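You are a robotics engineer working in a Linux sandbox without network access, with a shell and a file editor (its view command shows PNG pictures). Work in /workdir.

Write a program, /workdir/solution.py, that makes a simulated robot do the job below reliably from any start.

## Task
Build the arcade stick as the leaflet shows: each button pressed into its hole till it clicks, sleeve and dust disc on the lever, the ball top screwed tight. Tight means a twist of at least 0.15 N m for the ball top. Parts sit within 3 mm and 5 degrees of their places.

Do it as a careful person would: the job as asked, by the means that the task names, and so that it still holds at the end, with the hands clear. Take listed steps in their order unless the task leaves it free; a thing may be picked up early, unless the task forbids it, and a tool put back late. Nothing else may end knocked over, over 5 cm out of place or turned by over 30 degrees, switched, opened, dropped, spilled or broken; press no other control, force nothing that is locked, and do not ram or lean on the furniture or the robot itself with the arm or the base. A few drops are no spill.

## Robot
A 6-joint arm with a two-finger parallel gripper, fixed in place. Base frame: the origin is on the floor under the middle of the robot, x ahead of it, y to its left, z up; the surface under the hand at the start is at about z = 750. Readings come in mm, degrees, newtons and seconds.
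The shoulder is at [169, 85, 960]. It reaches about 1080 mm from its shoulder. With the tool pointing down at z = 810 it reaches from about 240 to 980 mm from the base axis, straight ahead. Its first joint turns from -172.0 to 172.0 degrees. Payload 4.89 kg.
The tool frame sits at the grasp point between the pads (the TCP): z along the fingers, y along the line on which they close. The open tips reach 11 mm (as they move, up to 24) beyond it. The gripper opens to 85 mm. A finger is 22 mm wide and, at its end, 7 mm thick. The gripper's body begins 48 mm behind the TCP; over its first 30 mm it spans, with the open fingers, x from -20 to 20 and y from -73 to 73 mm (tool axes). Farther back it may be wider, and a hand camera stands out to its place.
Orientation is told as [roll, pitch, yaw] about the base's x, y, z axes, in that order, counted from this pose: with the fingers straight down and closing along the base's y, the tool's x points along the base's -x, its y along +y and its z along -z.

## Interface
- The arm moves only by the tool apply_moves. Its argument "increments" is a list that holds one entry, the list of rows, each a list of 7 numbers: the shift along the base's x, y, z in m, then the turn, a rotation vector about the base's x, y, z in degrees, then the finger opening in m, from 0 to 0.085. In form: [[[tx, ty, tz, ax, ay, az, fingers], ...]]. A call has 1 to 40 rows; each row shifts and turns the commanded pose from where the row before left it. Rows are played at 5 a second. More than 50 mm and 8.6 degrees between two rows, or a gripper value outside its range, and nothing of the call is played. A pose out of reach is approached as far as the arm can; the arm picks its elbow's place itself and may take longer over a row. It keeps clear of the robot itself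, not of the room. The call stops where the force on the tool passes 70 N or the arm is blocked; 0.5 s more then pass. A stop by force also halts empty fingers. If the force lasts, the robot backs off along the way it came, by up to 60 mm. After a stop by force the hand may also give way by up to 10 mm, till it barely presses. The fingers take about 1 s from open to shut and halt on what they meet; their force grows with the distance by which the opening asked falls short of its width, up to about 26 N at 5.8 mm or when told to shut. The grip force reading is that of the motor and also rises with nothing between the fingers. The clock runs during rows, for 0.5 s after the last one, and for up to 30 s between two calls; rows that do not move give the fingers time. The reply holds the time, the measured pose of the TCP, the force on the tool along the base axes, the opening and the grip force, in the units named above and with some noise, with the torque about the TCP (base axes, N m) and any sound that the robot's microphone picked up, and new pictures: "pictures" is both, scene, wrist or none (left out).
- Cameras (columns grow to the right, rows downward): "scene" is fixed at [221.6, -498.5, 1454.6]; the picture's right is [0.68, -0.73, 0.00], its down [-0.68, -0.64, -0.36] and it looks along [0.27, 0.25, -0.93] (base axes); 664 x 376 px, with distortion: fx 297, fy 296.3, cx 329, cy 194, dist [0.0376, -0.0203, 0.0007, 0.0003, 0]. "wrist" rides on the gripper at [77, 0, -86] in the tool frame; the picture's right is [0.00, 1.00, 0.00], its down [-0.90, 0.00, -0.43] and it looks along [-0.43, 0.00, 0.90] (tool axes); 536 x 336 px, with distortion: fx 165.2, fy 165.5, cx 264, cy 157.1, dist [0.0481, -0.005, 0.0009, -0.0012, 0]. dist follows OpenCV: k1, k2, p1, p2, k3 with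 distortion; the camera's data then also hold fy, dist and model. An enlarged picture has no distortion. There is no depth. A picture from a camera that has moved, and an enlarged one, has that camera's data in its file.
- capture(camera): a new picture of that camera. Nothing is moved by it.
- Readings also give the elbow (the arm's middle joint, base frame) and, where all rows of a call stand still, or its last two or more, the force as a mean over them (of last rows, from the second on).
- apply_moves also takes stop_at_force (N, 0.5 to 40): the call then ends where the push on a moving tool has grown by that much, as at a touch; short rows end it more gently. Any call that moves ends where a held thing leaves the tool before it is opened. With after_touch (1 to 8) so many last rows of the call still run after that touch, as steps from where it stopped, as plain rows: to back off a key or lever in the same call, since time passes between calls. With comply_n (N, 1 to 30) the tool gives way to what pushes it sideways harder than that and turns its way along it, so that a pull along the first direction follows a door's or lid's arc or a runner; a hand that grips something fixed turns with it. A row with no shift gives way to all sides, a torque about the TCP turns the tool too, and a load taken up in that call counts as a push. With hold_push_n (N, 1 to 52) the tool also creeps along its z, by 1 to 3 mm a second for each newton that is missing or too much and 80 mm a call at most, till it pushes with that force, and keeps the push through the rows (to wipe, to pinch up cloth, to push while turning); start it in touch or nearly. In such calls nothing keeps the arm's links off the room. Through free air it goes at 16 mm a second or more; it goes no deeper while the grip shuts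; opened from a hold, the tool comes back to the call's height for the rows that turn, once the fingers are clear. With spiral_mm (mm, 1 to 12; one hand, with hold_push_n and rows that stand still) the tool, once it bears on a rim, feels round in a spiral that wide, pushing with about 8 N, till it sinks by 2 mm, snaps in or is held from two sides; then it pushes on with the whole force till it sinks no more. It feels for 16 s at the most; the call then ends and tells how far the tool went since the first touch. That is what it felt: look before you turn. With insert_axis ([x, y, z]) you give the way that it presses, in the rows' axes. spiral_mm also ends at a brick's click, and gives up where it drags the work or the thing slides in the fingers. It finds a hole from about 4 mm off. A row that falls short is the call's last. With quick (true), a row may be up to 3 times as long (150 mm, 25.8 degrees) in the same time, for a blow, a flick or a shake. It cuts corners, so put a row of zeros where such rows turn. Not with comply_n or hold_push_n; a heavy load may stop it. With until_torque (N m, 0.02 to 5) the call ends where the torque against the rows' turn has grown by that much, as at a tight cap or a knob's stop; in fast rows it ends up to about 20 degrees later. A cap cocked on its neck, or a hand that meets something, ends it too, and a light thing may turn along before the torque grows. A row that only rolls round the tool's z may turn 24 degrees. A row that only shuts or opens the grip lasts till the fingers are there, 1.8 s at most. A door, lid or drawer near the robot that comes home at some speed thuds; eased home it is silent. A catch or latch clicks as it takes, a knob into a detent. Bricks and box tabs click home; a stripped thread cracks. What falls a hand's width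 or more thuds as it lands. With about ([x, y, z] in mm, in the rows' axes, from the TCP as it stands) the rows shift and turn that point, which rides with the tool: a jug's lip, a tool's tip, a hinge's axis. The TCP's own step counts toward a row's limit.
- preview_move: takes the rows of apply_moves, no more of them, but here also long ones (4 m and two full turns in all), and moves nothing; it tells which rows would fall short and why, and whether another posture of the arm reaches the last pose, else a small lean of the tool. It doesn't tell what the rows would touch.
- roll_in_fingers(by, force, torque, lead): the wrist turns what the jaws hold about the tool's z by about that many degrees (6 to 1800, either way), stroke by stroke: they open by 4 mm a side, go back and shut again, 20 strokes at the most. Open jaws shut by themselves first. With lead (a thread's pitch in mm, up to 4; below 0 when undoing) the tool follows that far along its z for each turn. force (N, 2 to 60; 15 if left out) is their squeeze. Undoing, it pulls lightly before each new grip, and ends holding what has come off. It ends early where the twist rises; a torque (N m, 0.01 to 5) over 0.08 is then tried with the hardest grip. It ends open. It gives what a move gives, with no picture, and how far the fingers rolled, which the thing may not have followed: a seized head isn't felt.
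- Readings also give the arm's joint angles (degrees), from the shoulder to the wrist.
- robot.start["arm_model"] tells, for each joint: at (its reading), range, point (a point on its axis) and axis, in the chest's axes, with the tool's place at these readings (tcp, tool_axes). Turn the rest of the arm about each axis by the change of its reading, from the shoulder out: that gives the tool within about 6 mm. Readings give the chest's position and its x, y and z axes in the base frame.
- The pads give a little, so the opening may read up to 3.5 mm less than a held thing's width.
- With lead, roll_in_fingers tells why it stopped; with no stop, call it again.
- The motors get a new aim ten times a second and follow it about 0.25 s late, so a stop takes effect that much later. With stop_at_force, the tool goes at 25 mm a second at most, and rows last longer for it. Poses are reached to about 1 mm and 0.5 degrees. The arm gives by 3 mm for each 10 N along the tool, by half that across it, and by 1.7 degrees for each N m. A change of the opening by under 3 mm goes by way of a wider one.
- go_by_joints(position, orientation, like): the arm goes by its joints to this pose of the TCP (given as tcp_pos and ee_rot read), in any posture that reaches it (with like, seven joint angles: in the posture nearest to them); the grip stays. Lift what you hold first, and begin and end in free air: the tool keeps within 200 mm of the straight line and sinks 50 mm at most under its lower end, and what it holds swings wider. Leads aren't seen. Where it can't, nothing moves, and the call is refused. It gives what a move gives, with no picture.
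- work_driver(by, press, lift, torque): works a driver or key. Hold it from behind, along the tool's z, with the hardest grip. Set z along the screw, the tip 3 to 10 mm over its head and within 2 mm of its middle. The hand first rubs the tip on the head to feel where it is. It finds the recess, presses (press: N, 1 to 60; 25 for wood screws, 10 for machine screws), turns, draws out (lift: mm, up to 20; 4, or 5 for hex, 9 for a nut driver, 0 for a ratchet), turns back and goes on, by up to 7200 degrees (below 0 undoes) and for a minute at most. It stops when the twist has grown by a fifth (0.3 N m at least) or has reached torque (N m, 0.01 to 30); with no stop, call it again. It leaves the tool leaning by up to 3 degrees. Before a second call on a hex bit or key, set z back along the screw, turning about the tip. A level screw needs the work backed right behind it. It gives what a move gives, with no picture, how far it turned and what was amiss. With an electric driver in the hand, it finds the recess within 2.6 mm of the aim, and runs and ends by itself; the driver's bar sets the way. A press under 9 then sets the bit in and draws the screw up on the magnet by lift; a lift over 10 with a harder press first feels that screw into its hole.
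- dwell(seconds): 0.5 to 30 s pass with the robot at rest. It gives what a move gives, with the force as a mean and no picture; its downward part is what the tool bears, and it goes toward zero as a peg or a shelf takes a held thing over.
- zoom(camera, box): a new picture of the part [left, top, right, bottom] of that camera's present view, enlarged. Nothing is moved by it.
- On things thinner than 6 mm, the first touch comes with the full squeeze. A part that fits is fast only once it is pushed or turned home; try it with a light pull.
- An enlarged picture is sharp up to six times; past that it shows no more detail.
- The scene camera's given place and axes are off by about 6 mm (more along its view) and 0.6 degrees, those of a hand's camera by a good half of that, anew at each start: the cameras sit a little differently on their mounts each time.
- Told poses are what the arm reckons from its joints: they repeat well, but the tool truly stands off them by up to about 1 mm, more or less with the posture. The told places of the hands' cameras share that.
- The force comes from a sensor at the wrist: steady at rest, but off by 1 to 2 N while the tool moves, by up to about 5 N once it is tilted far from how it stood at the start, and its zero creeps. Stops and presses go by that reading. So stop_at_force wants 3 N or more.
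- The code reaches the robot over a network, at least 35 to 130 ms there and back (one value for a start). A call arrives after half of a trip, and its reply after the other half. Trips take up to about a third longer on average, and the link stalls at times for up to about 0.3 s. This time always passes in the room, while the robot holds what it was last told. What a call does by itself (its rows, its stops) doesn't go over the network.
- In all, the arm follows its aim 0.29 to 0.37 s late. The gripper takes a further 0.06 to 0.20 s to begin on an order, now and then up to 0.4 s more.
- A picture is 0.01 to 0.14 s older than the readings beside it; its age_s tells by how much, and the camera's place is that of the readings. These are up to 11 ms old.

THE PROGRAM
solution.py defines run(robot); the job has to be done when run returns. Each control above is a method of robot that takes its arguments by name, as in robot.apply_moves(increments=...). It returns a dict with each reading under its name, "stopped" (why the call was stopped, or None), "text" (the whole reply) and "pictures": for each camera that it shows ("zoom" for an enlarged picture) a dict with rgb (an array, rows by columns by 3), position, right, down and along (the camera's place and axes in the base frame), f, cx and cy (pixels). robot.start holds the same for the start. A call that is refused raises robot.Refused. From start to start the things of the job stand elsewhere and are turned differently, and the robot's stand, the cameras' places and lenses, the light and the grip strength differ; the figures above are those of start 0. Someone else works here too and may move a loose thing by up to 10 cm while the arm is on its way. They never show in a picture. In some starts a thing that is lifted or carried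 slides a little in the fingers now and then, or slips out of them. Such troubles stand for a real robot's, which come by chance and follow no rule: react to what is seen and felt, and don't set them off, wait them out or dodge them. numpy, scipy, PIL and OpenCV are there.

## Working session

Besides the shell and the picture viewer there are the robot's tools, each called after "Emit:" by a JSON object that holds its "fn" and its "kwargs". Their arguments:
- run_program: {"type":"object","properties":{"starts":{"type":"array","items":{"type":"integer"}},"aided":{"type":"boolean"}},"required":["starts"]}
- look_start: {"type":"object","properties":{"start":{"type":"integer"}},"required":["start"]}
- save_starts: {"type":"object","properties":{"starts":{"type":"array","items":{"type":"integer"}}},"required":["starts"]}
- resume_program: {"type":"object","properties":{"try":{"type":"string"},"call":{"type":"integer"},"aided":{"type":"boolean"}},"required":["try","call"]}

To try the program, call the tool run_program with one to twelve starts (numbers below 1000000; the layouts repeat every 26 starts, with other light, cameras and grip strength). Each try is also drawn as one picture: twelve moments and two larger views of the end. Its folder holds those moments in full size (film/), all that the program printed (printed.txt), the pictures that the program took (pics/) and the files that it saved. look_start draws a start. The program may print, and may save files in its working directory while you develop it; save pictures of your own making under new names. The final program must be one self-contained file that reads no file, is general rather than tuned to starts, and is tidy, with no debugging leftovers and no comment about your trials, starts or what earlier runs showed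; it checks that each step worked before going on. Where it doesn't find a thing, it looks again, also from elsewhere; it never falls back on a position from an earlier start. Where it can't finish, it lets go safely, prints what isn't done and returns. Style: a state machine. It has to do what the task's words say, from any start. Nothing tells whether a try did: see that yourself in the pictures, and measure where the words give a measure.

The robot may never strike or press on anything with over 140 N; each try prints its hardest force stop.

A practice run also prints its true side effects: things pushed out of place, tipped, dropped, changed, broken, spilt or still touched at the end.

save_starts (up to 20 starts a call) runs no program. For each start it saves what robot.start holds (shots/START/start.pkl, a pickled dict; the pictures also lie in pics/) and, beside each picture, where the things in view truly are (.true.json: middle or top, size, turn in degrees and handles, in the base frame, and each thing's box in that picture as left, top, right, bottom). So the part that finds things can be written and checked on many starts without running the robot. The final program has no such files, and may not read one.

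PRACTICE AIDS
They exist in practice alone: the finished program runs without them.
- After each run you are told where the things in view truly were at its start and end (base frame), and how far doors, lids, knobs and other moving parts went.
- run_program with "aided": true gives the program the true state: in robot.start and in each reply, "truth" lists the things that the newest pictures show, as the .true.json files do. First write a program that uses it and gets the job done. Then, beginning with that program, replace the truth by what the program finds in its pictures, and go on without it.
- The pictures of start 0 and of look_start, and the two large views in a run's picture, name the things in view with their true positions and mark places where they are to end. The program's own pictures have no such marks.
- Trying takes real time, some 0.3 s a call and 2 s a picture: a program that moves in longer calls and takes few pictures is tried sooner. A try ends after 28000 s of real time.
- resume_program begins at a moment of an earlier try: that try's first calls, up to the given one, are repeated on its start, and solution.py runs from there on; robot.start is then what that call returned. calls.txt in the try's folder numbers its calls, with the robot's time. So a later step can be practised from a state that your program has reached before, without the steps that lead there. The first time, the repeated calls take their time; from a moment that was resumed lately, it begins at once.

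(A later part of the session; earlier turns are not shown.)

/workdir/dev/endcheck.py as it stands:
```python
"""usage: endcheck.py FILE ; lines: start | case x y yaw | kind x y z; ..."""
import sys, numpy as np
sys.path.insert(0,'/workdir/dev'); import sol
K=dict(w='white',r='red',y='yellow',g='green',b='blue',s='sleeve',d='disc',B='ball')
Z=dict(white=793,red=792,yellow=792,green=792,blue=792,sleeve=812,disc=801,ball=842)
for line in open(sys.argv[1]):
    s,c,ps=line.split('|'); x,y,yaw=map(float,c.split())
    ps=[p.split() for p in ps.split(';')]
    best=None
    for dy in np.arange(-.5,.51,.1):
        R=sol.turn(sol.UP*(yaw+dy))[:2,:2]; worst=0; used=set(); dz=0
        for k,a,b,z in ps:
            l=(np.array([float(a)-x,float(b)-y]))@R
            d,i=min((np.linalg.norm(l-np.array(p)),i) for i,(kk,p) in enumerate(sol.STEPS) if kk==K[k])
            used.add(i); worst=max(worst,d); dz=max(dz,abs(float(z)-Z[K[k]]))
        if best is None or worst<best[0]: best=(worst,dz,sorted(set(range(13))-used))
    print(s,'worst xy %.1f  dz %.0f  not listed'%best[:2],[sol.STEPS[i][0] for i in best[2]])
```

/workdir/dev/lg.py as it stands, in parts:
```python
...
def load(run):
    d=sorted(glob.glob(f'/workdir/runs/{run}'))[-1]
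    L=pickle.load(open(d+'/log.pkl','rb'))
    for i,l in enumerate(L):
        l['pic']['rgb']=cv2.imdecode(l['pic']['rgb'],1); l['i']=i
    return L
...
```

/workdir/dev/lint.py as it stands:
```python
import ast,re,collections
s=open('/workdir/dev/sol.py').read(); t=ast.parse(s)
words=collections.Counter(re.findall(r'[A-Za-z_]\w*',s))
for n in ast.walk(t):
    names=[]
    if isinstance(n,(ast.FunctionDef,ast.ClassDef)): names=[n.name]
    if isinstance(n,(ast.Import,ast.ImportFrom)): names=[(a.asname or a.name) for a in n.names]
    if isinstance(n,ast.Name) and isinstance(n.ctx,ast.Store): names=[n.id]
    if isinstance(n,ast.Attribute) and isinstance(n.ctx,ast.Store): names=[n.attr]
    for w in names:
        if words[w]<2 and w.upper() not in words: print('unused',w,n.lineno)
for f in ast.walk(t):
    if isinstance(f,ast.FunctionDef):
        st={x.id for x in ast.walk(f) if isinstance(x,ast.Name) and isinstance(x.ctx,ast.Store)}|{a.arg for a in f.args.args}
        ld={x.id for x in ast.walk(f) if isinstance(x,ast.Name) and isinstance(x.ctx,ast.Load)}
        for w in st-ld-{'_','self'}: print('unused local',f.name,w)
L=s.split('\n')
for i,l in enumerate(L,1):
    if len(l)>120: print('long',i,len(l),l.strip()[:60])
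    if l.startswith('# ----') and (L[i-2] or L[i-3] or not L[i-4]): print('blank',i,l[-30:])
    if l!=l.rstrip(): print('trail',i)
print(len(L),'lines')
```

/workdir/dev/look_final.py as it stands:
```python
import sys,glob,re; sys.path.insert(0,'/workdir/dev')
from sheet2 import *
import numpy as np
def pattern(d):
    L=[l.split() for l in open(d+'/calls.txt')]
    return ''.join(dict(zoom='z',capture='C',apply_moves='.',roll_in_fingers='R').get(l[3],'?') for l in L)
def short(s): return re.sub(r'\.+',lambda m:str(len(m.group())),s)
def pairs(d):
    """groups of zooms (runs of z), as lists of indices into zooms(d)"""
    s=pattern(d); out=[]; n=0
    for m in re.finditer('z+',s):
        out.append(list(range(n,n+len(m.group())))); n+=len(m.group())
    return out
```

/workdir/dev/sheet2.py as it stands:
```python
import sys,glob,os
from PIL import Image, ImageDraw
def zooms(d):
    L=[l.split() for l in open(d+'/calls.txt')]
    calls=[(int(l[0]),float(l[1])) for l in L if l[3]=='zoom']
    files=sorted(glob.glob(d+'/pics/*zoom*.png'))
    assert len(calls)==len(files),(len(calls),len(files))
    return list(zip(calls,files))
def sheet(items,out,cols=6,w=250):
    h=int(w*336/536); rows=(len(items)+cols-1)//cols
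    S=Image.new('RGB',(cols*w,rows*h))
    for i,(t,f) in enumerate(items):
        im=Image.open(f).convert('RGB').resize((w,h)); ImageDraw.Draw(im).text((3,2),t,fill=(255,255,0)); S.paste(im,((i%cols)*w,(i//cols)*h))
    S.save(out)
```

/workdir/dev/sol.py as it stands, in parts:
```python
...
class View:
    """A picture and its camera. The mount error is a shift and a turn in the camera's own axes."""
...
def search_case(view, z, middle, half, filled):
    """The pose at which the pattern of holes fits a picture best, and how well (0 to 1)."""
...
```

Emit:
{"fn": "run_program", "kwargs": {"starts": [2000,2002,2004,2006,2008,2010,2012,2014,2016,2018,2020,2022], "aided": false}}

```text
start 2000: the program ran to its end; ended at 783 s after 369 calls; force stops 0; side effects: none; picture: runs/039_start2000/film.png
truly, at the start (base frame, mm): arcade stick case middle [304.0, -502.0, 792.0], turned -38.0 degrees; lever sleeve middle [317.0, -798.0, 762.0], turned -13.0 degrees; dust disc middle [211.0, -822.0, 764.0], turned 180.0 degrees; blue arcade button middle [266.0, -759.0, 766.0], turned -165.0 degrees; red arcade button middle [429.0, -740.0, 766.0], turned 102.0 degrees; yellow arcade button middle [440.0, -807.0, 766.0], turned -141.0 degrees; green arcade button middle [539.0, -609.0, 766.0], turned 75.0 degrees; red arcade button middle [235.0, -689.0, 766.0], turned -53.0 degrees; yellow arcade button middle [608.0, -732.0, 766.0], turned 98.0 degrees; green arcade button middle [526.0, -739.0, 766.0], turned 13.0 degrees; blue arcade button middle [369.0, -771.0, 766.0], turned -14.0 degrees; small white button middle [401.0, -690.0, 764.0], turned 170.0 degrees; small white button middle [374.0, -827.0, 764.0], turned -170.0 degrees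; ball top middle [154.0, -822.0, 772.0], turned 180.0 degrees; thumb nut middle [129.0, -575.0, 756.0], turned 180.0 degrees; thumb nut middle [129.0, -625.0, 756.0], turned 180.0 degrees
truly, at the end (base frame, mm): arcade stick case middle [303.0, -501.0, 792.0], turned -38.0 degrees; lever sleeve middle [241.0, -458.0, 812.0], turned -17.0 degrees; dust disc middle [241.0, -457.0, 801.0], turned -180.0 degrees; blue arcade button middle [362.0, -576.0, 792.0], turned 175.0 degrees; red arcade button middle [333.0, -496.0, 792.0], turned 95.0 degrees; yellow arcade button middle [361.0, -519.0, 792.0], turned -149.0 degrees; green arcade button middle [338.0, -548.0, 792.0], turned 75.0 degrees; red arcade button middle [274.0, -513.0, 792.0], turned -134.0 degrees; yellow arcade button middle [309.0, -526.0, 792.0], turned 24.0 degrees; green arcade button middle [385.0, -546.0, 792.0], turned 13.0 degrees; blue arcade button middle [297.0, -484.0, 792.0], turned 29.0 degrees; small white button middle [356.0, -466.0, 793.0], turned 173.0 degrees; small white button middle [384.0, -489.0, 793.0], turned -164.0 degrees; ball top middle [241.0, -457.0, 842.0], turned 153.0 degrees; thumb nut middle [129.0, -575.0, 756.0], turned 180.0 degrees; thumb nut middle [129.0, -625.0, 756.0], turned 180.0 degrees

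start 2002: the program ran to its end; ended at 980 s after 447 calls; force stops 0; side effects: none; picture: runs/039_start2002/film.png
truly, at the start (base frame, mm): arcade stick case middle [525.0, -362.0, 792.0], turned -135.0 degrees; lever sleeve middle [635.0, -190.0, 762.0], turned -47.0 degrees; dust disc middle [585.0, -584.0, 764.0], turned -133.0 degrees; blue arcade button middle [578.0, -493.0, 766.0], turned -132.0 degrees; red arcade button middle [733.0, -212.0, 766.0], turned -69.0 degrees; yellow arcade button middle [820.0, -287.0, 766.0], turned 83.0 degrees; green arcade button middle [769.0, -384.0, 766.0], turned 109.0 degrees; red arcade button middle [532.0, -540.0, 766.0], turned 19.0 degrees; yellow arcade button middle [615.0, -458.0, 766.0], turned 50.0 degrees; green arcade button middle [729.0, -476.0, 766.0], turned -42.0 degrees; blue arcade button middle [714.0, -347.0, 766.0], turned 13.0 degrees; small white button middle [664.0, -393.0, 764.0], turned 78.0 degrees; small white button middle [669.0, -542.0, 764.0], turned -159.0 degrees; ball top middle [547.0, -626.0, 772.0], turned -133.0 degrees; thumb nut middle [356.0, -457.0, 756.0], turned -135.0 degrees; thumb nut middle [392.0, -492.0, 756.0], turned -135.0 degrees
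truly, at the end (base frame, mm): arcade stick case middle [524.0, -362.0, 792.0], turned -135.0 degrees; dust disc middle [575.0, -305.0, 801.0], turned -132.0 degrees; blue arcade button middle [543.0, -358.0, 792.0], turned -171.0 degrees; red arcade button middle [516.0, -331.0, 792.0], turned 166.0 degrees; yellow arcade button middle [499.0, -365.0, 792.0], turned 80.0 degrees; green arcade button middle [470.0, -438.0, 792.0], turned 108.0 degrees; red arcade button middle [526.0, -392.0, 792.0], turned 19.0 degrees; yellow arcade button middle [501.0, -417.0, 792.0], turned 135.0 degrees; green arcade button middle [474.0, -390.0, 792.0], turned 1.0 degrees; blue arcade button middle [443.0, -411.0, 792.0], turned 10.0 degrees; small white button middle [553.0, -418.0, 793.0], turned 77.0 degrees; small white button middle [527.0, -444.0, 793.0], turned 140.0 degrees; ball top middle [575.0, -305.0, 842.0], turned -151.0 degrees; round cell middle [436.0, -548.0, 764.0], turned -135.0 degrees; thumb nut middle [392.0, -492.0, 756.0], turned -135.0 degrees; round cell middle [463.0, -575.0, 764.0], turned 45.0 degrees
Slipped out of the fingers: step 8, the green button at 56, -16 mm on the case.

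start 2004: the program ran to its end; ended at 864 s after 420 calls; force stops 0; side effects: none; picture: runs/039_start2004/film.png
truly, at the start (base frame, mm): arcade stick case middle [341.0, 454.0, 792.0], turned 136.0 degrees; lever sleeve middle [730.0, 548.0, 762.0], turned -75.0 degrees; dust disc middle [645.0, 601.0, 764.0], turned -51.0 degrees; blue arcade button middle [486.0, 505.0, 766.0], turned -57.0 degrees; red arcade button middle [506.0, 758.0, 766.0], turned 123.0 degrees; yellow arcade button middle [271.0, 754.0, 766.0], turned -17.0 degrees; green arcade button middle [414.0, 776.0, 766.0], turned -41.0 degrees; red arcade button middle [536.0, 449.0, 766.0], turned 146.0 degrees; yellow arcade button middle [275.0, 678.0, 766.0], turned -129.0 degrees; green arcade button middle [551.0, 700.0, 766.0], turned -109.0 degrees; blue arcade button middle [404.0, 583.0, 766.0], turned 12.0 degrees; small white button middle [365.0, 670.0, 764.0], turned -4.0 degrees; small white button middle [335.0, 731.0, 764.0], turned 40.0 degrees; ball top middle [520.0, 602.0, 767.0], turned -138.0 degrees; thumb nut middle [528.0, 356.0, 756.0], turned -45.0 degrees; thumb nut middle [563.0, 321.0, 756.0], turned -45.0 degrees
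truly, at the end (base frame, mm): arcade stick case middle [341.0, 454.0, 792.0], turned 136.0 degrees; dust disc middle [398.0, 404.0, 801.0], turned -50.0 degrees; blue arcade button middle [291.0, 534.0, 792.0], turned -54.0 degrees; red arcade button middle [372.0, 463.0, 792.0], turned 94.0 degrees; yellow arcade button middle [338.0, 479.0, 792.0], turned -49.0 degrees; green arcade button middle [312.0, 504.0, 792.0], turned -16.0 degrees; red arcade button middle [312.0, 452.0, 792.0], turned 141.0 degrees; yellow arcade button middle [286.0, 477.0, 792.0], turned -111.0 degrees; green arcade button middle [265.0, 507.0, 792.0], turned -109.0 degrees; blue arcade button middle [346.0, 435.0, 792.0], turned -39.0 degrees; small white button middle [259.0, 449.0, 793.0], turned 55.0 degrees; small white button middle [285.0, 424.0, 793.0], turned 38.0 degrees; ball top middle [399.0, 404.0, 842.0], turned -155.0 degrees; thumb nut middle [528.0, 356.0, 756.0], turned -45.0 degrees; thumb nut middle [563.0, 392.0, 756.0], turned -45.0 degrees; round cell middle [619.0, 436.0, 764.0], turned -45.0 degrees

start 2006: the program ran to its end; ended at 750 s after 339 calls; force stops 0; side effects: none; picture: runs/039_start2006/film.png
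truly, at the start (base frame, mm): arcade stick case middle [563.0, 378.0, 792.0], turned -9.0 degrees; lever sleeve middle [715.0, 538.0, 762.0], turned -3.0 degrees; dust disc middle [822.0, 261.0, 764.0], turned -90.0 degrees; blue arcade button middle [752.0, 309.0, 766.0], turned -85.0 degrees; red arcade button middle [824.0, 613.0, 766.0], turned 46.0 degrees; yellow arcade button middle [819.0, 514.0, 766.0], turned 123.0 degrees; green arcade button middle [752.0, 403.0, 766.0], turned 170.0 degrees; red arcade button middle [747.0, 248.0, 766.0], turned 56.0 degrees; yellow arcade button middle [684.0, 634.0, 766.0], turned -152.0 degrees; green arcade button middle [831.0, 425.0, 766.0], turned -101.0 degrees; blue arcade button middle [735.0, 472.0, 766.0], turned 169.0 degrees; small white button middle [574.0, 513.0, 764.0], turned -7.0 degrees; small white button middle [810.0, 362.0, 764.0], turned -143.0 degrees; ball top middle [822.0, 204.0, 772.0], turned -90.0 degrees; thumb nut middle [575.0, 129.0, 756.0], turned -90.0 degrees; fume fan base middle [602.0, 0.0, 787.0], turned -90.0 degrees
truly, at the end (base frame, mm): arcade stick case middle [563.0, 378.0, 792.0], turned -9.0 degrees; lever sleeve middle [487.0, 386.0, 812.0], turned 3.0 degrees; dust disc middle [488.0, 386.0, 801.0], turned -92.0 degrees; blue arcade button middle [650.0, 341.0, 792.0], turned -33.0 degrees; red arcade button middle [542.0, 353.0, 792.0], turned 42.0 degrees; yellow arcade button middle [621.0, 391.0, 792.0], turned 42.0 degrees; green arcade button middle [656.0, 378.0, 792.0], turned 171.0 degrees; red arcade button middle [586.0, 396.0, 792.0], turned 78.0 degrees; yellow arcade button middle [580.0, 359.0, 792.0], turned 56.0 degrees; green arcade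 button middle [615.0, 353.0, 792.0], turned -70.0 degrees; blue arcade button middle [548.0, 390.0, 792.0], turned 168.0 degrees; small white button middle [627.0, 428.0, 793.0], turned -30.0 degrees; small white button middle [592.0, 434.0, 793.0], turned -140.0 degrees; ball top middle [487.0, 386.0, 842.0], turned -99.0 degrees; thumb nut middle [575.0, 179.0, 756.0], turned -90.0 degrees; thumb nut middle [625.0, 179.0, 756.0], turned -90.0 degrees

start 2008: the program ran to its end; ended at 927 s after 436 calls; force stops 0; side effects: none; picture: runs/039_start2008/film.png
truly, at the start (base frame, mm): arcade stick case middle [433.0, 527.0, 792.0], turned -44.0 degrees; lever sleeve middle [624.0, 652.0, 762.0], turned -84.0 degrees; dust disc middle [644.0, 589.0, 764.0], turned -45.0 degrees; blue arcade button middle [587.0, 558.0, 766.0], turned -139.0 degrees; red arcade button middle [261.0, 691.0, 766.0], turned -3.0 degrees; yellow arcade button middle [373.0, 712.0, 766.0], turned -172.0 degrees; green arcade button middle [441.0, 795.0, 766.0], turned 62.0 degrees; red arcade button middle [513.0, 661.0, 766.0], turned -177.0 degrees; yellow arcade button middle [585.0, 678.0, 766.0], turned -21.0 degrees; green arcade button middle [314.0, 641.0, 766.0], turned -112.0 degrees; blue arcade button middle [454.0, 706.0, 766.0], turned -157.0 degrees; small white button middle [519.0, 739.0, 764.0], turned 20.0 degrees; small white button middle [341.0, 779.0, 764.0], turned -124.0 degrees; ball top middle [669.0, 502.0, 767.0], turned 43.0 degrees; thumb nut middle [528.0, 356.0, 756.0], turned -45.0 degrees; thumb nut middle [563.0, 392.0, 756.0], turned -45.0 degrees
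truly, at the end (base frame, mm): arcade stick case middle [433.0, 527.0, 792.0], turned -43.0 degrees; dust disc middle [375.0, 576.0, 801.0], turned -46.0 degrees; blue arcade button middle [428.0, 545.0, 792.0], turned 178.0 degrees; red arcade button middle [402.0, 518.0, 792.0], turned -127.0 degrees; yellow arcade button middle [489.0, 505.0, 792.0], turned -140.0 degrees; green arcade button middle [462.0, 477.0, 792.0], turned -3.0 degrees; red arcade button middle [462.0, 529.0, 792.0], turned 135.0 degrees; yellow arcade button middle [436.0, 502.0, 792.0], turned 35.0 degrees; green arcade button middle [510.0, 475.0, 792.0], turned -143.0 degrees; blue arcade button middle [484.0, 447.0, 792.0], turned -156.0 degrees; small white button middle [489.0, 557.0, 793.0], turned 20.0 degrees; small white button middle [515.0, 532.0, 793.0], turned 169.0 degrees; ball top middle [375.0, 576.0, 842.0], turned 14.0 degrees; round cell middle [619.0, 436.0, 764.0], turned -45.0 degrees; thumb nut middle [563.0, 392.0, 756.0], turned -45.0 degrees; round cell middle [646.0, 463.0, 764.0], turned 135.0 degrees

start 2010: the program ran to its end; ended at 874 s after 409 calls; force stops 0; side effects: none; picture: runs/039_start2010/film.png
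truly, at the start (base frame, mm): arcade stick case middle [504.0, 396.0, 792.0], turned -83.0 degrees; lever sleeve middle [711.0, 443.0, 762.0], turned -110.0 degrees; dust disc middle [772.0, 311.0, 764.0], turned -90.0 degrees; blue arcade button middle [633.0, 561.0, 766.0], turned -21.0 degrees; red arcade button middle [740.0, 729.0, 766.0], turned -106.0 degrees; yellow arcade button middle [699.0, 559.0, 766.0], turned -6.0 degrees; green arcade button middle [650.0, 455.0, 766.0], turned 21.0 degrees; red arcade button middle [714.0, 353.0, 766.0], turned 98.0 degrees; yellow arcade button middle [634.0, 395.0, 766.0], turned 88.0 degrees; green arcade button middle [777.0, 581.0, 766.0], turned 125.0 degrees; blue arcade button middle [621.0, 657.0, 766.0], turned -23.0 degrees; small white button middle [755.0, 523.0, 764.0], turned -156.0 degrees; small white button middle [576.0, 592.0, 764.0], turned 114.0 degrees; ball top middle [653.0, 330.0, 767.0], turned -145.0 degrees
truly, at the end (base frame, mm): arcade stick case middle [504.0, 396.0, 792.0], turned -83.0 degrees; lever sleeve middle [491.0, 471.0, 812.0], turned -110.0 degrees; dust disc middle [490.0, 470.0, 801.0], turned -69.0 degrees; blue arcade button middle [512.0, 413.0, 792.0], turned 39.0 degrees; red arcade button middle [474.0, 408.0, 792.0], turned -28.0 degrees; yellow arcade button middle [491.0, 374.0, 792.0], turned -12.0 degrees; green arcade button middle [530.0, 306.0, 792.0], turned 23.0 degrees; red arcade button middle [528.0, 379.0, 792.0], turned 139.0 degrees; yellow arcade button middle [533.0, 343.0, 792.0], turned 112.0 degrees; green arcade button middle [495.0, 338.0, 792.0], turned 65.0 degrees; blue arcade button middle [493.0, 302.0, 792.0], turned -82.0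 degrees; small white button middle [566.0, 383.0, 793.0], turned -152.0 degrees; small white button middle [570.0, 348.0, 793.0], turned 140.0 degrees; ball top middle [491.0, 471.0, 842.0], turned -162.0 degrees; thumb nut middle [525.0, 229.0, 756.0], turned -90.0 degrees; thumb nut middle [575.0, 229.0, 756.0], turned -90.0 degrees

start 2012: the program ran to its end; ended at 845 s after 391 calls; force stops 0; side effects: none; picture: runs/039_start2012/film.png
truly, at the start (base frame, mm): arcade stick case middle [566.0, -286.0, 792.0], turned -136.0 degrees; lever sleeve middle [788.0, -356.0, 762.0], turned -138.0 degrees; dust disc middle [666.0, -509.0, 764.0], turned -146.0 degrees; blue arcade button middle [738.0, -111.0, 766.0], turned -42.0 degrees; red arcade button middle [818.0, -259.0, 766.0], turned -130.0 degrees; yellow arcade button middle [839.0, -321.0, 766.0], turned -126.0 degrees; green arcade button middle [720.0, -338.0, 766.0], turned -30.0 degrees; red arcade button middle [623.0, -419.0, 766.0], turned -15.0 degrees; yellow arcade button middle [764.0, -218.0, 766.0], turned -146.0 degrees; green arcade button middle [705.0, -181.0, 766.0], turned 127.0 degrees; blue arcade button middle [774.0, -311.0, 766.0], turned 132.0 degrees; small white button middle [746.0, -410.0, 764.0], turned 162.0 degrees; small white button middle [809.0, -171.0, 764.0], turned 5.0 degrees; ball top middle [685.0, -394.0, 767.0], turned -60.0 degrees; thumb nut middle [392.0, -421.0, 756.0], turned -135.0 degrees; fume fan base middle [320.0, -532.0, 787.0], turned -135.0 degrees
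truly, at the end (base frame, mm): arcade stick case middle [566.0, -286.0, 792.0], turned -136.0 degrees; dust disc middle [618.0, -230.0, 801.0], turned -146.0 degrees; blue arcade button middle [484.0, -334.0, 792.0], turned -112.0 degrees; red arcade button middle [558.0, -255.0, 792.0], turned 178.0 degrees; yellow arcade button middle [541.0, -288.0, 792.0], turned -96.0 degrees; green arcade button middle [511.0, -361.0, 792.0], turned -32.0 degrees; red arcade button middle [567.0, -316.0, 792.0], turned 23.0 degrees; yellow arcade button middle [541.0, -341.0, 792.0], turned -122.0 degrees; green arcade button middle [515.0, -314.0, 792.0], turned 129.0 degrees; blue arcade button middle [585.0, -282.0, 792.0], turned 72.0 degrees; small white button middle [594.0, -343.0, 793.0], turned 160.0 degrees; small white button middle [568.0, -368.0, 793.0], turned 6.0 degrees; ball top middle [618.0, -230.0, 842.0], turned -48.0 degrees; thumb nut middle [462.0, -421.0, 756.0], turned -135.0 degrees; round cell middle [507.0, -477.0, 764.0], turned -135.0 degrees; thumb nut middle [427.0, -386.0, 756.0], turned -135.0 degrees

start 2014: the program ran to its end; ended at 817 s after 395 calls; force stops 0; side effects: none; picture: runs/039_start2014/film.png
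truly, at the start (base frame, mm): arcade stick case middle [501.0, 440.0, 792.0], turned 6.0 degrees; lever sleeve middle [745.0, 587.0, 762.0], turned 148.0 degrees; dust disc middle [776.0, 309.0, 764.0], turned -89.0 degrees; blue arcade button middle [692.0, 389.0, 766.0], turned -90.0 degrees; red arcade button middle [681.0, 537.0, 766.0], turned -174.0 degrees; yellow arcade button middle [747.0, 729.0, 766.0], turned -95.0 degrees; green arcade button middle [630.0, 622.0, 766.0], turned 90.0 degrees; red arcade button middle [692.0, 309.0, 766.0], turned 50.0 degrees; yellow arcade button middle [700.0, 469.0, 766.0], turned 99.0 degrees; green arcade button middle [766.0, 446.0, 766.0], turned -19.0 degrees; blue arcade button middle [620.0, 687.0, 766.0], turned 103.0 degrees; small white button middle [561.0, 609.0, 764.0], turned 23.0 degrees; small white button middle [771.0, 641.0, 764.0], turned 16.0 degrees; ball top middle [777.0, 252.0, 772.0], turned -89.0 degrees; speed knob middle [665.0, -27.0, 757.0], turned -90.0 degrees; carbon filter middle [665.0, 33.0, 755.0], turned -82.0 degrees
truly, at the end (base frame, mm): arcade stick case middle [501.0, 439.0, 792.0], turned 6.0 degrees; dust disc middle [426.0, 428.0, 801.0], turned -90.0 degrees; blue arcade button middle [484.0, 448.0, 792.0], turned -88.0 degrees; red arcade button middle [519.0, 463.0, 792.0], turned -152.0 degrees; yellow arcade button middle [523.0, 426.0, 792.0], turned 162.0 degrees; green arcade button middle [591.0, 464.0, 792.0], turned 90.0 degrees; red arcade button middle [488.0, 410.0, 792.0], turned 100.0 degrees; yellow arcade button middle [554.0, 467.0, 792.0], turned 38.0 degrees; green arcade button middle [558.0, 429.0, 792.0], turned -110.0 degrees; blue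 arcade button middle [595.0, 426.0, 792.0], turned 93.0 degrees; small white button middle [515.0, 501.0, 793.0], turned 20.0 degrees; small white button middle [551.0, 505.0, 793.0], turned 14.0 degrees; ball top middle [426.0, 428.0, 842.0], turned -90.0 degrees; thumb nut middle [525.0, 229.0, 756.0], turned -90.0 degrees; thumb nut middle [575.0, 229.0, 756.0], turned -90.0 degrees; round cell middle [646.0, 221.0, 764.0], turned -90.0 degrees

start 2016: the program ran to its end; ended at 1038 s after 458 calls; force stops 0; side effects: none; picture: runs/039_start2016/film.png
truly, at the start (base frame, mm): arcade stick case middle [588.0, 107.0, 792.0], turned -86.0 degrees; lever sleeve middle [785.0, 221.0, 762.0], turned 159.0 degrees; dust disc middle [823.0, 12.0, 764.0], turned -88.0 degrees; blue arcade button middle [736.0, 57.0, 766.0], turned -90.0 degrees; red arcade button middle [752.0, 292.0, 766.0], turned -28.0 degrees; yellow arcade button middle [815.0, 174.0, 766.0], turned -171.0 degrees; green arcade button middle [833.0, 370.0, 766.0], turned 147.0 degrees; red arcade button middle [751.0, 1.0, 766.0], turned 117.0 degrees; yellow arcade button middle [711.0, 212.0, 766.0], turned 84.0 degrees; green arcade button middle [650.0, 333.0, 766.0], turned 88.0 degrees; blue arcade button middle [842.0, 240.0, 766.0], turned 127.0 degrees; small white button middle [663.0, 269.0, 764.0], turned -79.0 degrees; small white button middle [742.0, 106.0, 764.0], turned -111.0 degrees; ball top middle [853.0, -99.0, 766.0], turned -26.0 degrees
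truly, at the end (base frame, mm): arcade stick case middle [588.0, 107.0, 792.0], turned -85.0 degrees; dust disc middle [578.0, 182.0, 801.0], turned -86.0 degrees; blue arcade button middle [597.0, 123.0, 792.0], turned -132.0 degrees; red arcade button middle [611.0, 89.0, 792.0], turned 9.0 degrees; yellow arcade button middle [574.0, 85.0, 792.0], turned -161.0 degrees; green arcade button middle [576.0, 50.0, 792.0], turned 44.0 degrees; red arcade button middle [559.0, 120.0, 792.0], turned 101.0 degrees; yellow arcade button middle [614.0, 53.0, 792.0], turned 124.0 degrees; green arcade button middle [610.0, 16.0, 792.0], turned 35.0 degrees; blue arcade button middle [572.0, 13.0, 792.0], turned 126.0 degrees; small white button middle [649.0, 92.0, 793.0], turned -79.0 degrees; small white button middle [652.0, 56.0, 793.0], turned -84.0 degrees; ball top middle [578.0, 182.0, 842.0], turned -7.0 degrees; thumb nut middle [625.0, -71.0, 756.0], turned -90.0 degrees; thumb nut middle [575.0, -71.0, 756.0], turned -90.0 degrees; round cell middle [696.0, -79.0, 764.0], turned -90.0 degrees

start 2018: the program ran to its end; ended at 884 s after 415 calls; force stops 0; side effects: none; picture: runs/039_start2018/film.png
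truly, at the start (base frame, mm): arcade stick case middle [529.0, 365.0, 792.0], turned -93.0 degrees; lever sleeve middle [677.0, 586.0, 762.0], turned -99.0 degrees; dust disc middle [732.0, 246.0, 764.0], turned -81.0 degrees; blue arcade button middle [657.0, 494.0, 766.0], turned -96.0 degrees; red arcade button middle [737.0, 470.0, 766.0], turned 148.0 degrees; yellow arcade button middle [388.0, 466.0, 766.0], turned 133.0 degrees; green arcade button middle [551.0, 598.0, 766.0], turned -156.0 degrees; red arcade button middle [659.0, 245.0, 766.0], turned 58.0 degrees; yellow arcade button middle [691.0, 339.0, 766.0], turned 7.0 degrees; green arcade button middle [727.0, 645.0, 766.0], turned -102.0 degrees; blue arcade button middle [623.0, 561.0, 766.0], turned 12.0 degrees; small white button middle [666.0, 411.0, 764.0], turned -5.0 degrees; small white button middle [733.0, 414.0, 764.0], turned 170.0 degrees; ball top middle [740.0, 190.0, 772.0], turned -81.0 degrees; thumb nut middle [475.0, 179.0, 756.0], turned -90.0 degrees; thumb nut middle [525.0, 179.0, 756.0], turned -90.0 degrees
truly, at the end (base frame, mm): arcade stick case middle [486.0, 444.0, 792.0], turned -100.0 degrees; lever sleeve middle [495.0, 519.0, 812.0], turned -99.0 degrees; dust disc middle [495.0, 520.0, 801.0], turned -81.0 degrees; blue arcade button middle [499.0, 458.0, 792.0], turned -47.0 degrees; red arcade button middle [461.0, 464.0, 792.0], turned 91.0 degrees; yellow arcade button middle [467.0, 427.0, 792.0], turned 52.0 degrees; green arcade button middle [486.0, 351.0, 792.0], turned -159.0 degrees; red arcade button middle [505.0, 420.0, 792.0], turned 57.0 degrees; yellow arcade button middle [499.0, 385.0, 792.0], turned 17.0 degrees; green arcade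 button middle [461.0, 391.0, 792.0], turned 145.0 degrees; blue arcade button middle [448.0, 357.0, 792.0], turned -17.0 degrees; small white button middle [542.0, 414.0, 793.0], turned -3.0 degrees; small white button middle [536.0, 379.0, 793.0], turned 179.0 degrees; ball top middle [495.0, 519.0, 842.0], turned -81.0 degrees; thumb nut middle [525.0, 179.0, 756.0], turned -90.0 degrees; thumb nut middle [475.0, 179.0, 756.0], turned -90.0 degrees
Slipped out of the fingers: step 5, the red button at 20, 22 mm on the case.

start 2020: the program ran to its end; ended at 758 s after 348 calls; force stops 0; side effects: none; picture: runs/039_start2020/film.png
truly, at the start (base frame, mm): arcade stick case middle [327.0, -534.0, 792.0], turned -83.0 degrees; lever sleeve middle [337.0, -796.0, 762.0], turned -132.0 degrees; dust disc middle [240.0, -791.0, 764.0], turned 179.0 degrees; blue arcade button middle [357.0, -722.0, 766.0], turned 23.0 degrees; red arcade button middle [645.0, -770.0, 766.0], turned -145.0 degrees; yellow arcade button middle [633.0, -612.0, 766.0], turned 23.0 degrees; green arcade button middle [522.0, -554.0, 766.0], turned 101.0 degrees; red arcade button middle [255.0, -721.0, 766.0], turned -14.0 degrees; yellow arcade button middle [548.0, -682.0, 766.0], turned 76.0 degrees; green arcade button middle [470.0, -739.0, 766.0], turned 103.0 degrees; blue arcade button middle [414.0, -732.0, 766.0], turned 76.0 degrees; small white button middle [465.0, -632.0, 764.0], turned 91.0 degrees; small white button middle [457.0, -563.0, 764.0], turned 56.0 degrees; ball top middle [183.0, -790.0, 772.0], turned 179.0 degrees; fume fan base middle [0.0, -552.0, 787.0], turned -180.0 degrees; thumb nut middle [129.0, -525.0, 756.0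], turned 180.0 degrees
truly, at the end (base frame, mm): arcade stick case middle [327.0, -534.0, 792.0], turned -83.0 degrees; dust disc middle [313.0, -459.0, 801.0], turned 179.0 degrees; blue arcade button middle [335.0, -517.0, 792.0], turned 24.0 degrees; red arcade button middle [297.0, -522.0, 792.0], turned -135.0 degrees; yellow arcade button middle [313.0, -556.0, 792.0], turned -112.0 degrees; green arcade button middle [353.0, -624.0, 792.0], turned 98.0 degrees; red arcade button middle [351.0, -551.0, 792.0], turned -57.0 degrees; yellow arcade button middle [355.0, -587.0, 792.0], turned 15.0 degrees; green arcade button middle [318.0, -592.0, 792.0], turned 47.0 degrees; blue arcade button middle [315.0, -628.0, 792.0], turned 136.0 degrees; small white button middle [389.0, -547.0, 793.0], turned 91.0 degrees; small white button middle [393.0, -583.0, 793.0], turned 34.0 degrees; ball top middle [314.0, -459.0, 842.0], turned 155.0 degrees; thumb nut middle [179.0, -575.0, 756.0], turned 180.0 degrees; thumb nut middle [179.0, -525.0, 756.0], turned 180.0 degrees; round cell middle [171.0, -646.0, 764.0], turned -180.0 degrees

start 2022: the program ran to its end; ended at 1020 s after 469 calls; force stops 0; side effects: none; picture: runs/039_start2022/film.png
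truly, at the start (base frame, mm): arcade stick case middle [533.0, -346.0, 792.0], turned 52.0 degrees; lever sleeve middle [611.0, -463.0, 762.0], turned -176.0 degrees; dust disc middle [672.0, -583.0, 764.0], turned -134.0 degrees; blue arcade button middle [642.0, -431.0, 766.0], turned -126.0 degrees; red arcade button middle [799.0, -298.0, 766.0], turned 125.0 degrees; yellow arcade button middle [848.0, -243.0, 766.0], turned 38.0 degrees; green arcade button middle [682.0, -475.0, 766.0], turned -129.0 degrees; red arcade button middle [610.0, -532.0, 766.0], turned 14.0 degrees; yellow arcade button middle [625.0, -188.0, 766.0], turned -30.0 degrees; green arcade button middle [834.0, -338.0, 766.0], turned 129.0 degrees; blue arcade button middle [739.0, -393.0, 766.0], turned 130.0 degrees; small white button middle [881.0, -314.0, 764.0], turned 31.0 degrees; small white button middle [770.0, -482.0, 764.0], turned 104.0 degrees; ball top middle [590.0, -657.0, 766.0], turned 149.0 degrees; thumb nut middle [427.0, -457.0, 756.0], turned -135.0 degrees
truly, at the end (base frame, mm): arcade stick case middle [533.0, -346.0, 792.0], turned 52.0 degrees; dust disc middle [490.0, -409.0, 801.0], turned -126.0 degrees; blue arcade button middle [516.0, -353.0, 792.0], turned -166.0 degrees; red arcade button middle [528.0, -317.0, 792.0], turned 128.0 degrees; yellow arcade button middle [558.0, -340.0, 792.0], turned -4.0 degrees; green arcade button middle [578.0, -264.0, 792.0], turned -129.0 degrees; red arcade button middle [546.0, -376.0, 792.0], turned -9.0 degrees; yellow arcade button middle [550.0, -289.0, 792.0], turned -61.0 degrees; green arcade button middle [580.0, -312.0, 792.0], turned 157.0 degrees; blue arcade button middle [608.0, -288.0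, 792.0], turned 131.0 degrees; small white button middle [520.0, -265.0, 793.0], turned 63.0 degrees; small white button middle [498.0, -294.0, 793.0], turned 102.0 degrees; ball top middle [490.0, -409.0, 842.0], turned 88.0 degrees; thumb nut middle [462.0, -492.0, 756.0], turned -135.0 degrees; thumb nut middle [427.0, -457.0, 756.0], turned -135.0 degrees; round cell middle [507.0, -548.0, 764.0], turned -135.0 degrees
Slipped out of the fingers: step 5, the red button at 20, 22 mm on the case.
Slipped out of the fingers: step 11, the lever sleeve at -76, -4 mm on the case.
```

```bash
cd /workdir && cat > /tmp/e039.txt <<'E'
2000|303 -501 -38|s 241 -458 812;d 241 -457 801;b 362 -576 792;r 333 -496 792;y 361 -519 792;g 338 -548 792;r 274 -513 792;y 309 -526 792;g 385 -546 792;b 297 -484 792;w 356 -466 793;w 384 -489 793;B 241 -457 842
2002|524 -362 -135|d 575 -305 801;b 543 -358 792;r 516 -331 792;y 499 -365 792;g 470 -438 792;r 526 -392 792;y 501 -417 792;g 474 -390 792;b 443 -411 792;w 553 -418 793;w 527 -444 793;B 575 -305 842
2004|341 454 136|d 398 404 801;b 291 534 792;r 372 463 792;y 338 479 792;g 312 504 792;r 312 452 792;y 286 477 792;g 265 507 792;b 346 435 792;w 259 449 793;w 285 424 793;B 399 404 842
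2006|563 378 -9|s 487 386 812;d 488 386 801;b 650 341 792;r 542 353 792;y 621 391 792;g 656 378 792;r 586 396 792;y 580 359 792;g 615 353 792;b 548 390 792;w 627 428 793;w 592 434 793;B 487 386 842
2008|433 527 -43|d 375 576 801;b 428 545 792;r 402 518 792;y 489 505 792;g 462 477 792;r 462 529 792;y 436 502 792;g 510 475 792;b 484 447 792;w 489 557 793;w 515 532 793;B 375 576 842
2010|504 396 -83|s 491 471 812;d 490 470 801;b 512 413 792;r 474 408 792;y 491 374 792;g 530 306 792;r 528 379 792;y 533 343 792;g 495 338 792;b 493 302 792;w 566 383 793;w 570 348 793;B 491 471 842
2012|566 -286 -136|d 618 -230 801;b 484 -334 792;r 558 -255 792;y 541 -288 792;g 511 -361 792;r 567 -316 792;y 541 -341 792;g 515 -314 792;b 585 -282 792;w 594 -343 793;w 568 -368 793;B 618 -230 842
2014|501 439 6|d 426 428 801;b 484 448 792;r 519 463 792;y 523 426 792;g 591 464 792;r 488 410 792;y 554 467 792;g 558 429 792;b 595 426 792;w 515 501 793;w 551 505 793;B 426 428 842
2016|588 107 -85|d 578 182 801;b 597 123 792;r 611 89 792;y 574 85 792;g 576 50 792;r 559 120 792;y 614 53 792;g 610 16 792;b 572 13 792;w 649 92 793;w 652 56 793;B 578 182 842
2018|486 444 -100|s 495 519 812;d 495 520 801;b 499 458 792;r 461 464 792;y 467 427 792;g 486 351 792;r 505 420 792;y 499 385 792;g 461 391 792;b 448 357 792;w 542 414 793;w 536 379 793;B 495 519 842
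2020|327 -534 -83|d 313 -459 801;b 335 -517 792;r 297 -522 792;y 313 -556 792;g 353 -624 792;r 351 -551 792;y 355 -587 792;g 318 -592 792;b 315 -628 792;w 389 -547 793;w 393 -583 793;B 314 -459 842
2022|533 -346 52|d 490 -409 801;b 516 -353 792;r 528 -317 792;y 558 -340 792;g 578 -264 792;r 546 -376 792;y 550 -289 792;g 580 -312 792;b 608 -288 792;w 520 -265 793;w 498 -294 793;B 490 -409 842
E
python3 dev/endcheck.py /tmp/e039.txt
python3 - <<'E'
import sys,glob; sys.path.insert(0,'/workdir/dev')
from look_final import *
it=[]
for d in sorted(glob.glob('/workdir/runs/039_*')):
    z=zooms(d); g=[p for p in pairs(d) if len(p)==2]
    it.append((d[-4:]+' sleeve+disc',z[g[-3][1]][1]))
d='/workdir/runs/039_start2018'; print(short(pattern(d)))
it+=[('2018 '+f.split('/')[-1],f) for f in sorted(glob.glob(d+'/film/*'))[:6]]
sheet(it,'/tmp/ev.png',6,240)
E
```

```text
2000 worst xy 0.9  dz 0  not listed []
2002 worst xy 0.9  dz 0  not listed ['sleeve']
2004 worst xy 0.8  dz 0  not listed ['sleeve']
2006 worst xy 0.9  dz 0  not listed []
2008 worst xy 0.7  dz 0  not listed ['sleeve']
2010 worst xy 1.0  dz 0  not listed []
2012 worst xy 0.7  dz 0  not listed ['sleeve']
2014 worst xy 0.9  dz 0  not listed ['sleeve']
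2016 worst xy 0.8  dz 0  not listed ['sleeve']
2018 worst xy 0.9  dz 0  not listed []
2020 worst xy 0.8  dz 0  not listed ['sleeve']
2022 worst xy 0.9  dz 0  not listed ['sleeve']
C1z1z1z1z1z1z1z1z1z1z1z1z1z1z1z1z1z3zz1zz2zz1zz2zz1zz2zz1zz2zz1zz3zz3z5zz13z7zz18z5zz10z5zz10z9zz1zz1z3z5zz17z7zz10z7zz18z7zz21z7zz13z9zz16z12zz8zz3z5zz5zz3z1z7zz8RRR3zz1z
```

View /tmp/ev.png

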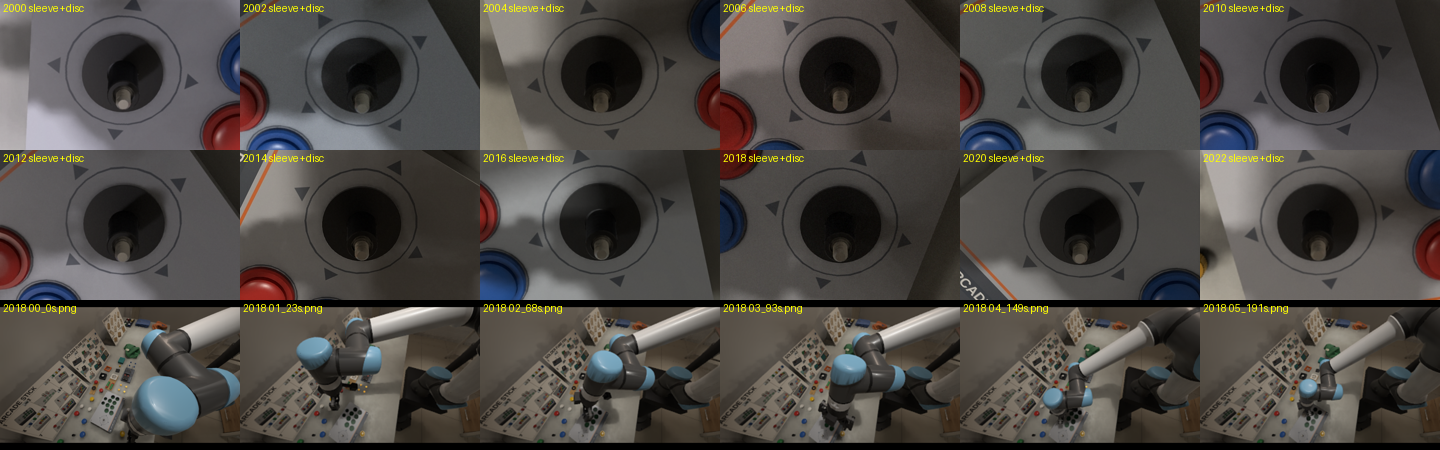

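```bash
cd /workdir && python3 - <<'E'
import sys,json; sys.path.insert(0,'/workdir/dev')
from look_final import *
import sol
d='/workdir/runs/039_start2018'; it=[]
for (n,t),f in zooms(d)[:8]:
    j=json.load(open(f[:-4]+'.json')); j['rgb']=np.array(Image.open(f).convert('RGB'))
    v=sol.View(j); s,pose=sol.search_case(v,800.0,(510,400),260,0)
    tcp=v.place+86*(0.9*v.axes[2]-0.43*v.axes[1])-77*(-0.43*v.axes[2]-0.9*v.axes[1])
    print(n,t,'case',np.round(pose[[0,1,3]]),'fit %.2f'%s,'tcp z about',round(tcp[2]))
E
cmp solution.py dev/sol.py && python3 dev/lint.py && grep -c -E "pickle|truth|open\(" solution.py
```

```text
3 5.5 case [530. 368. 267.] fit 0.84 tcp z about 1031
5 7.4 case [530. 370. 267.] fit 0.83 tcp z about 1032
7 8.9 case [530. 368. 267.] fit 0.82 tcp z about 1029
9 12.4 case [528. 368. 267.] fit 0.75 tcp z about 910
11 16.9 case [485. 442. 261.] fit 0.74 tcp z about 892
13 23.5 case [488. 448. 261.] fit 0.82 tcp z about 1031
15 26.5 case [488. 448. 261.] fit 0.80 tcp z about 1031
17 28.1 case [488. 448. 261.] fit 0.80 tcp z about 1032
1803 lines
0
```

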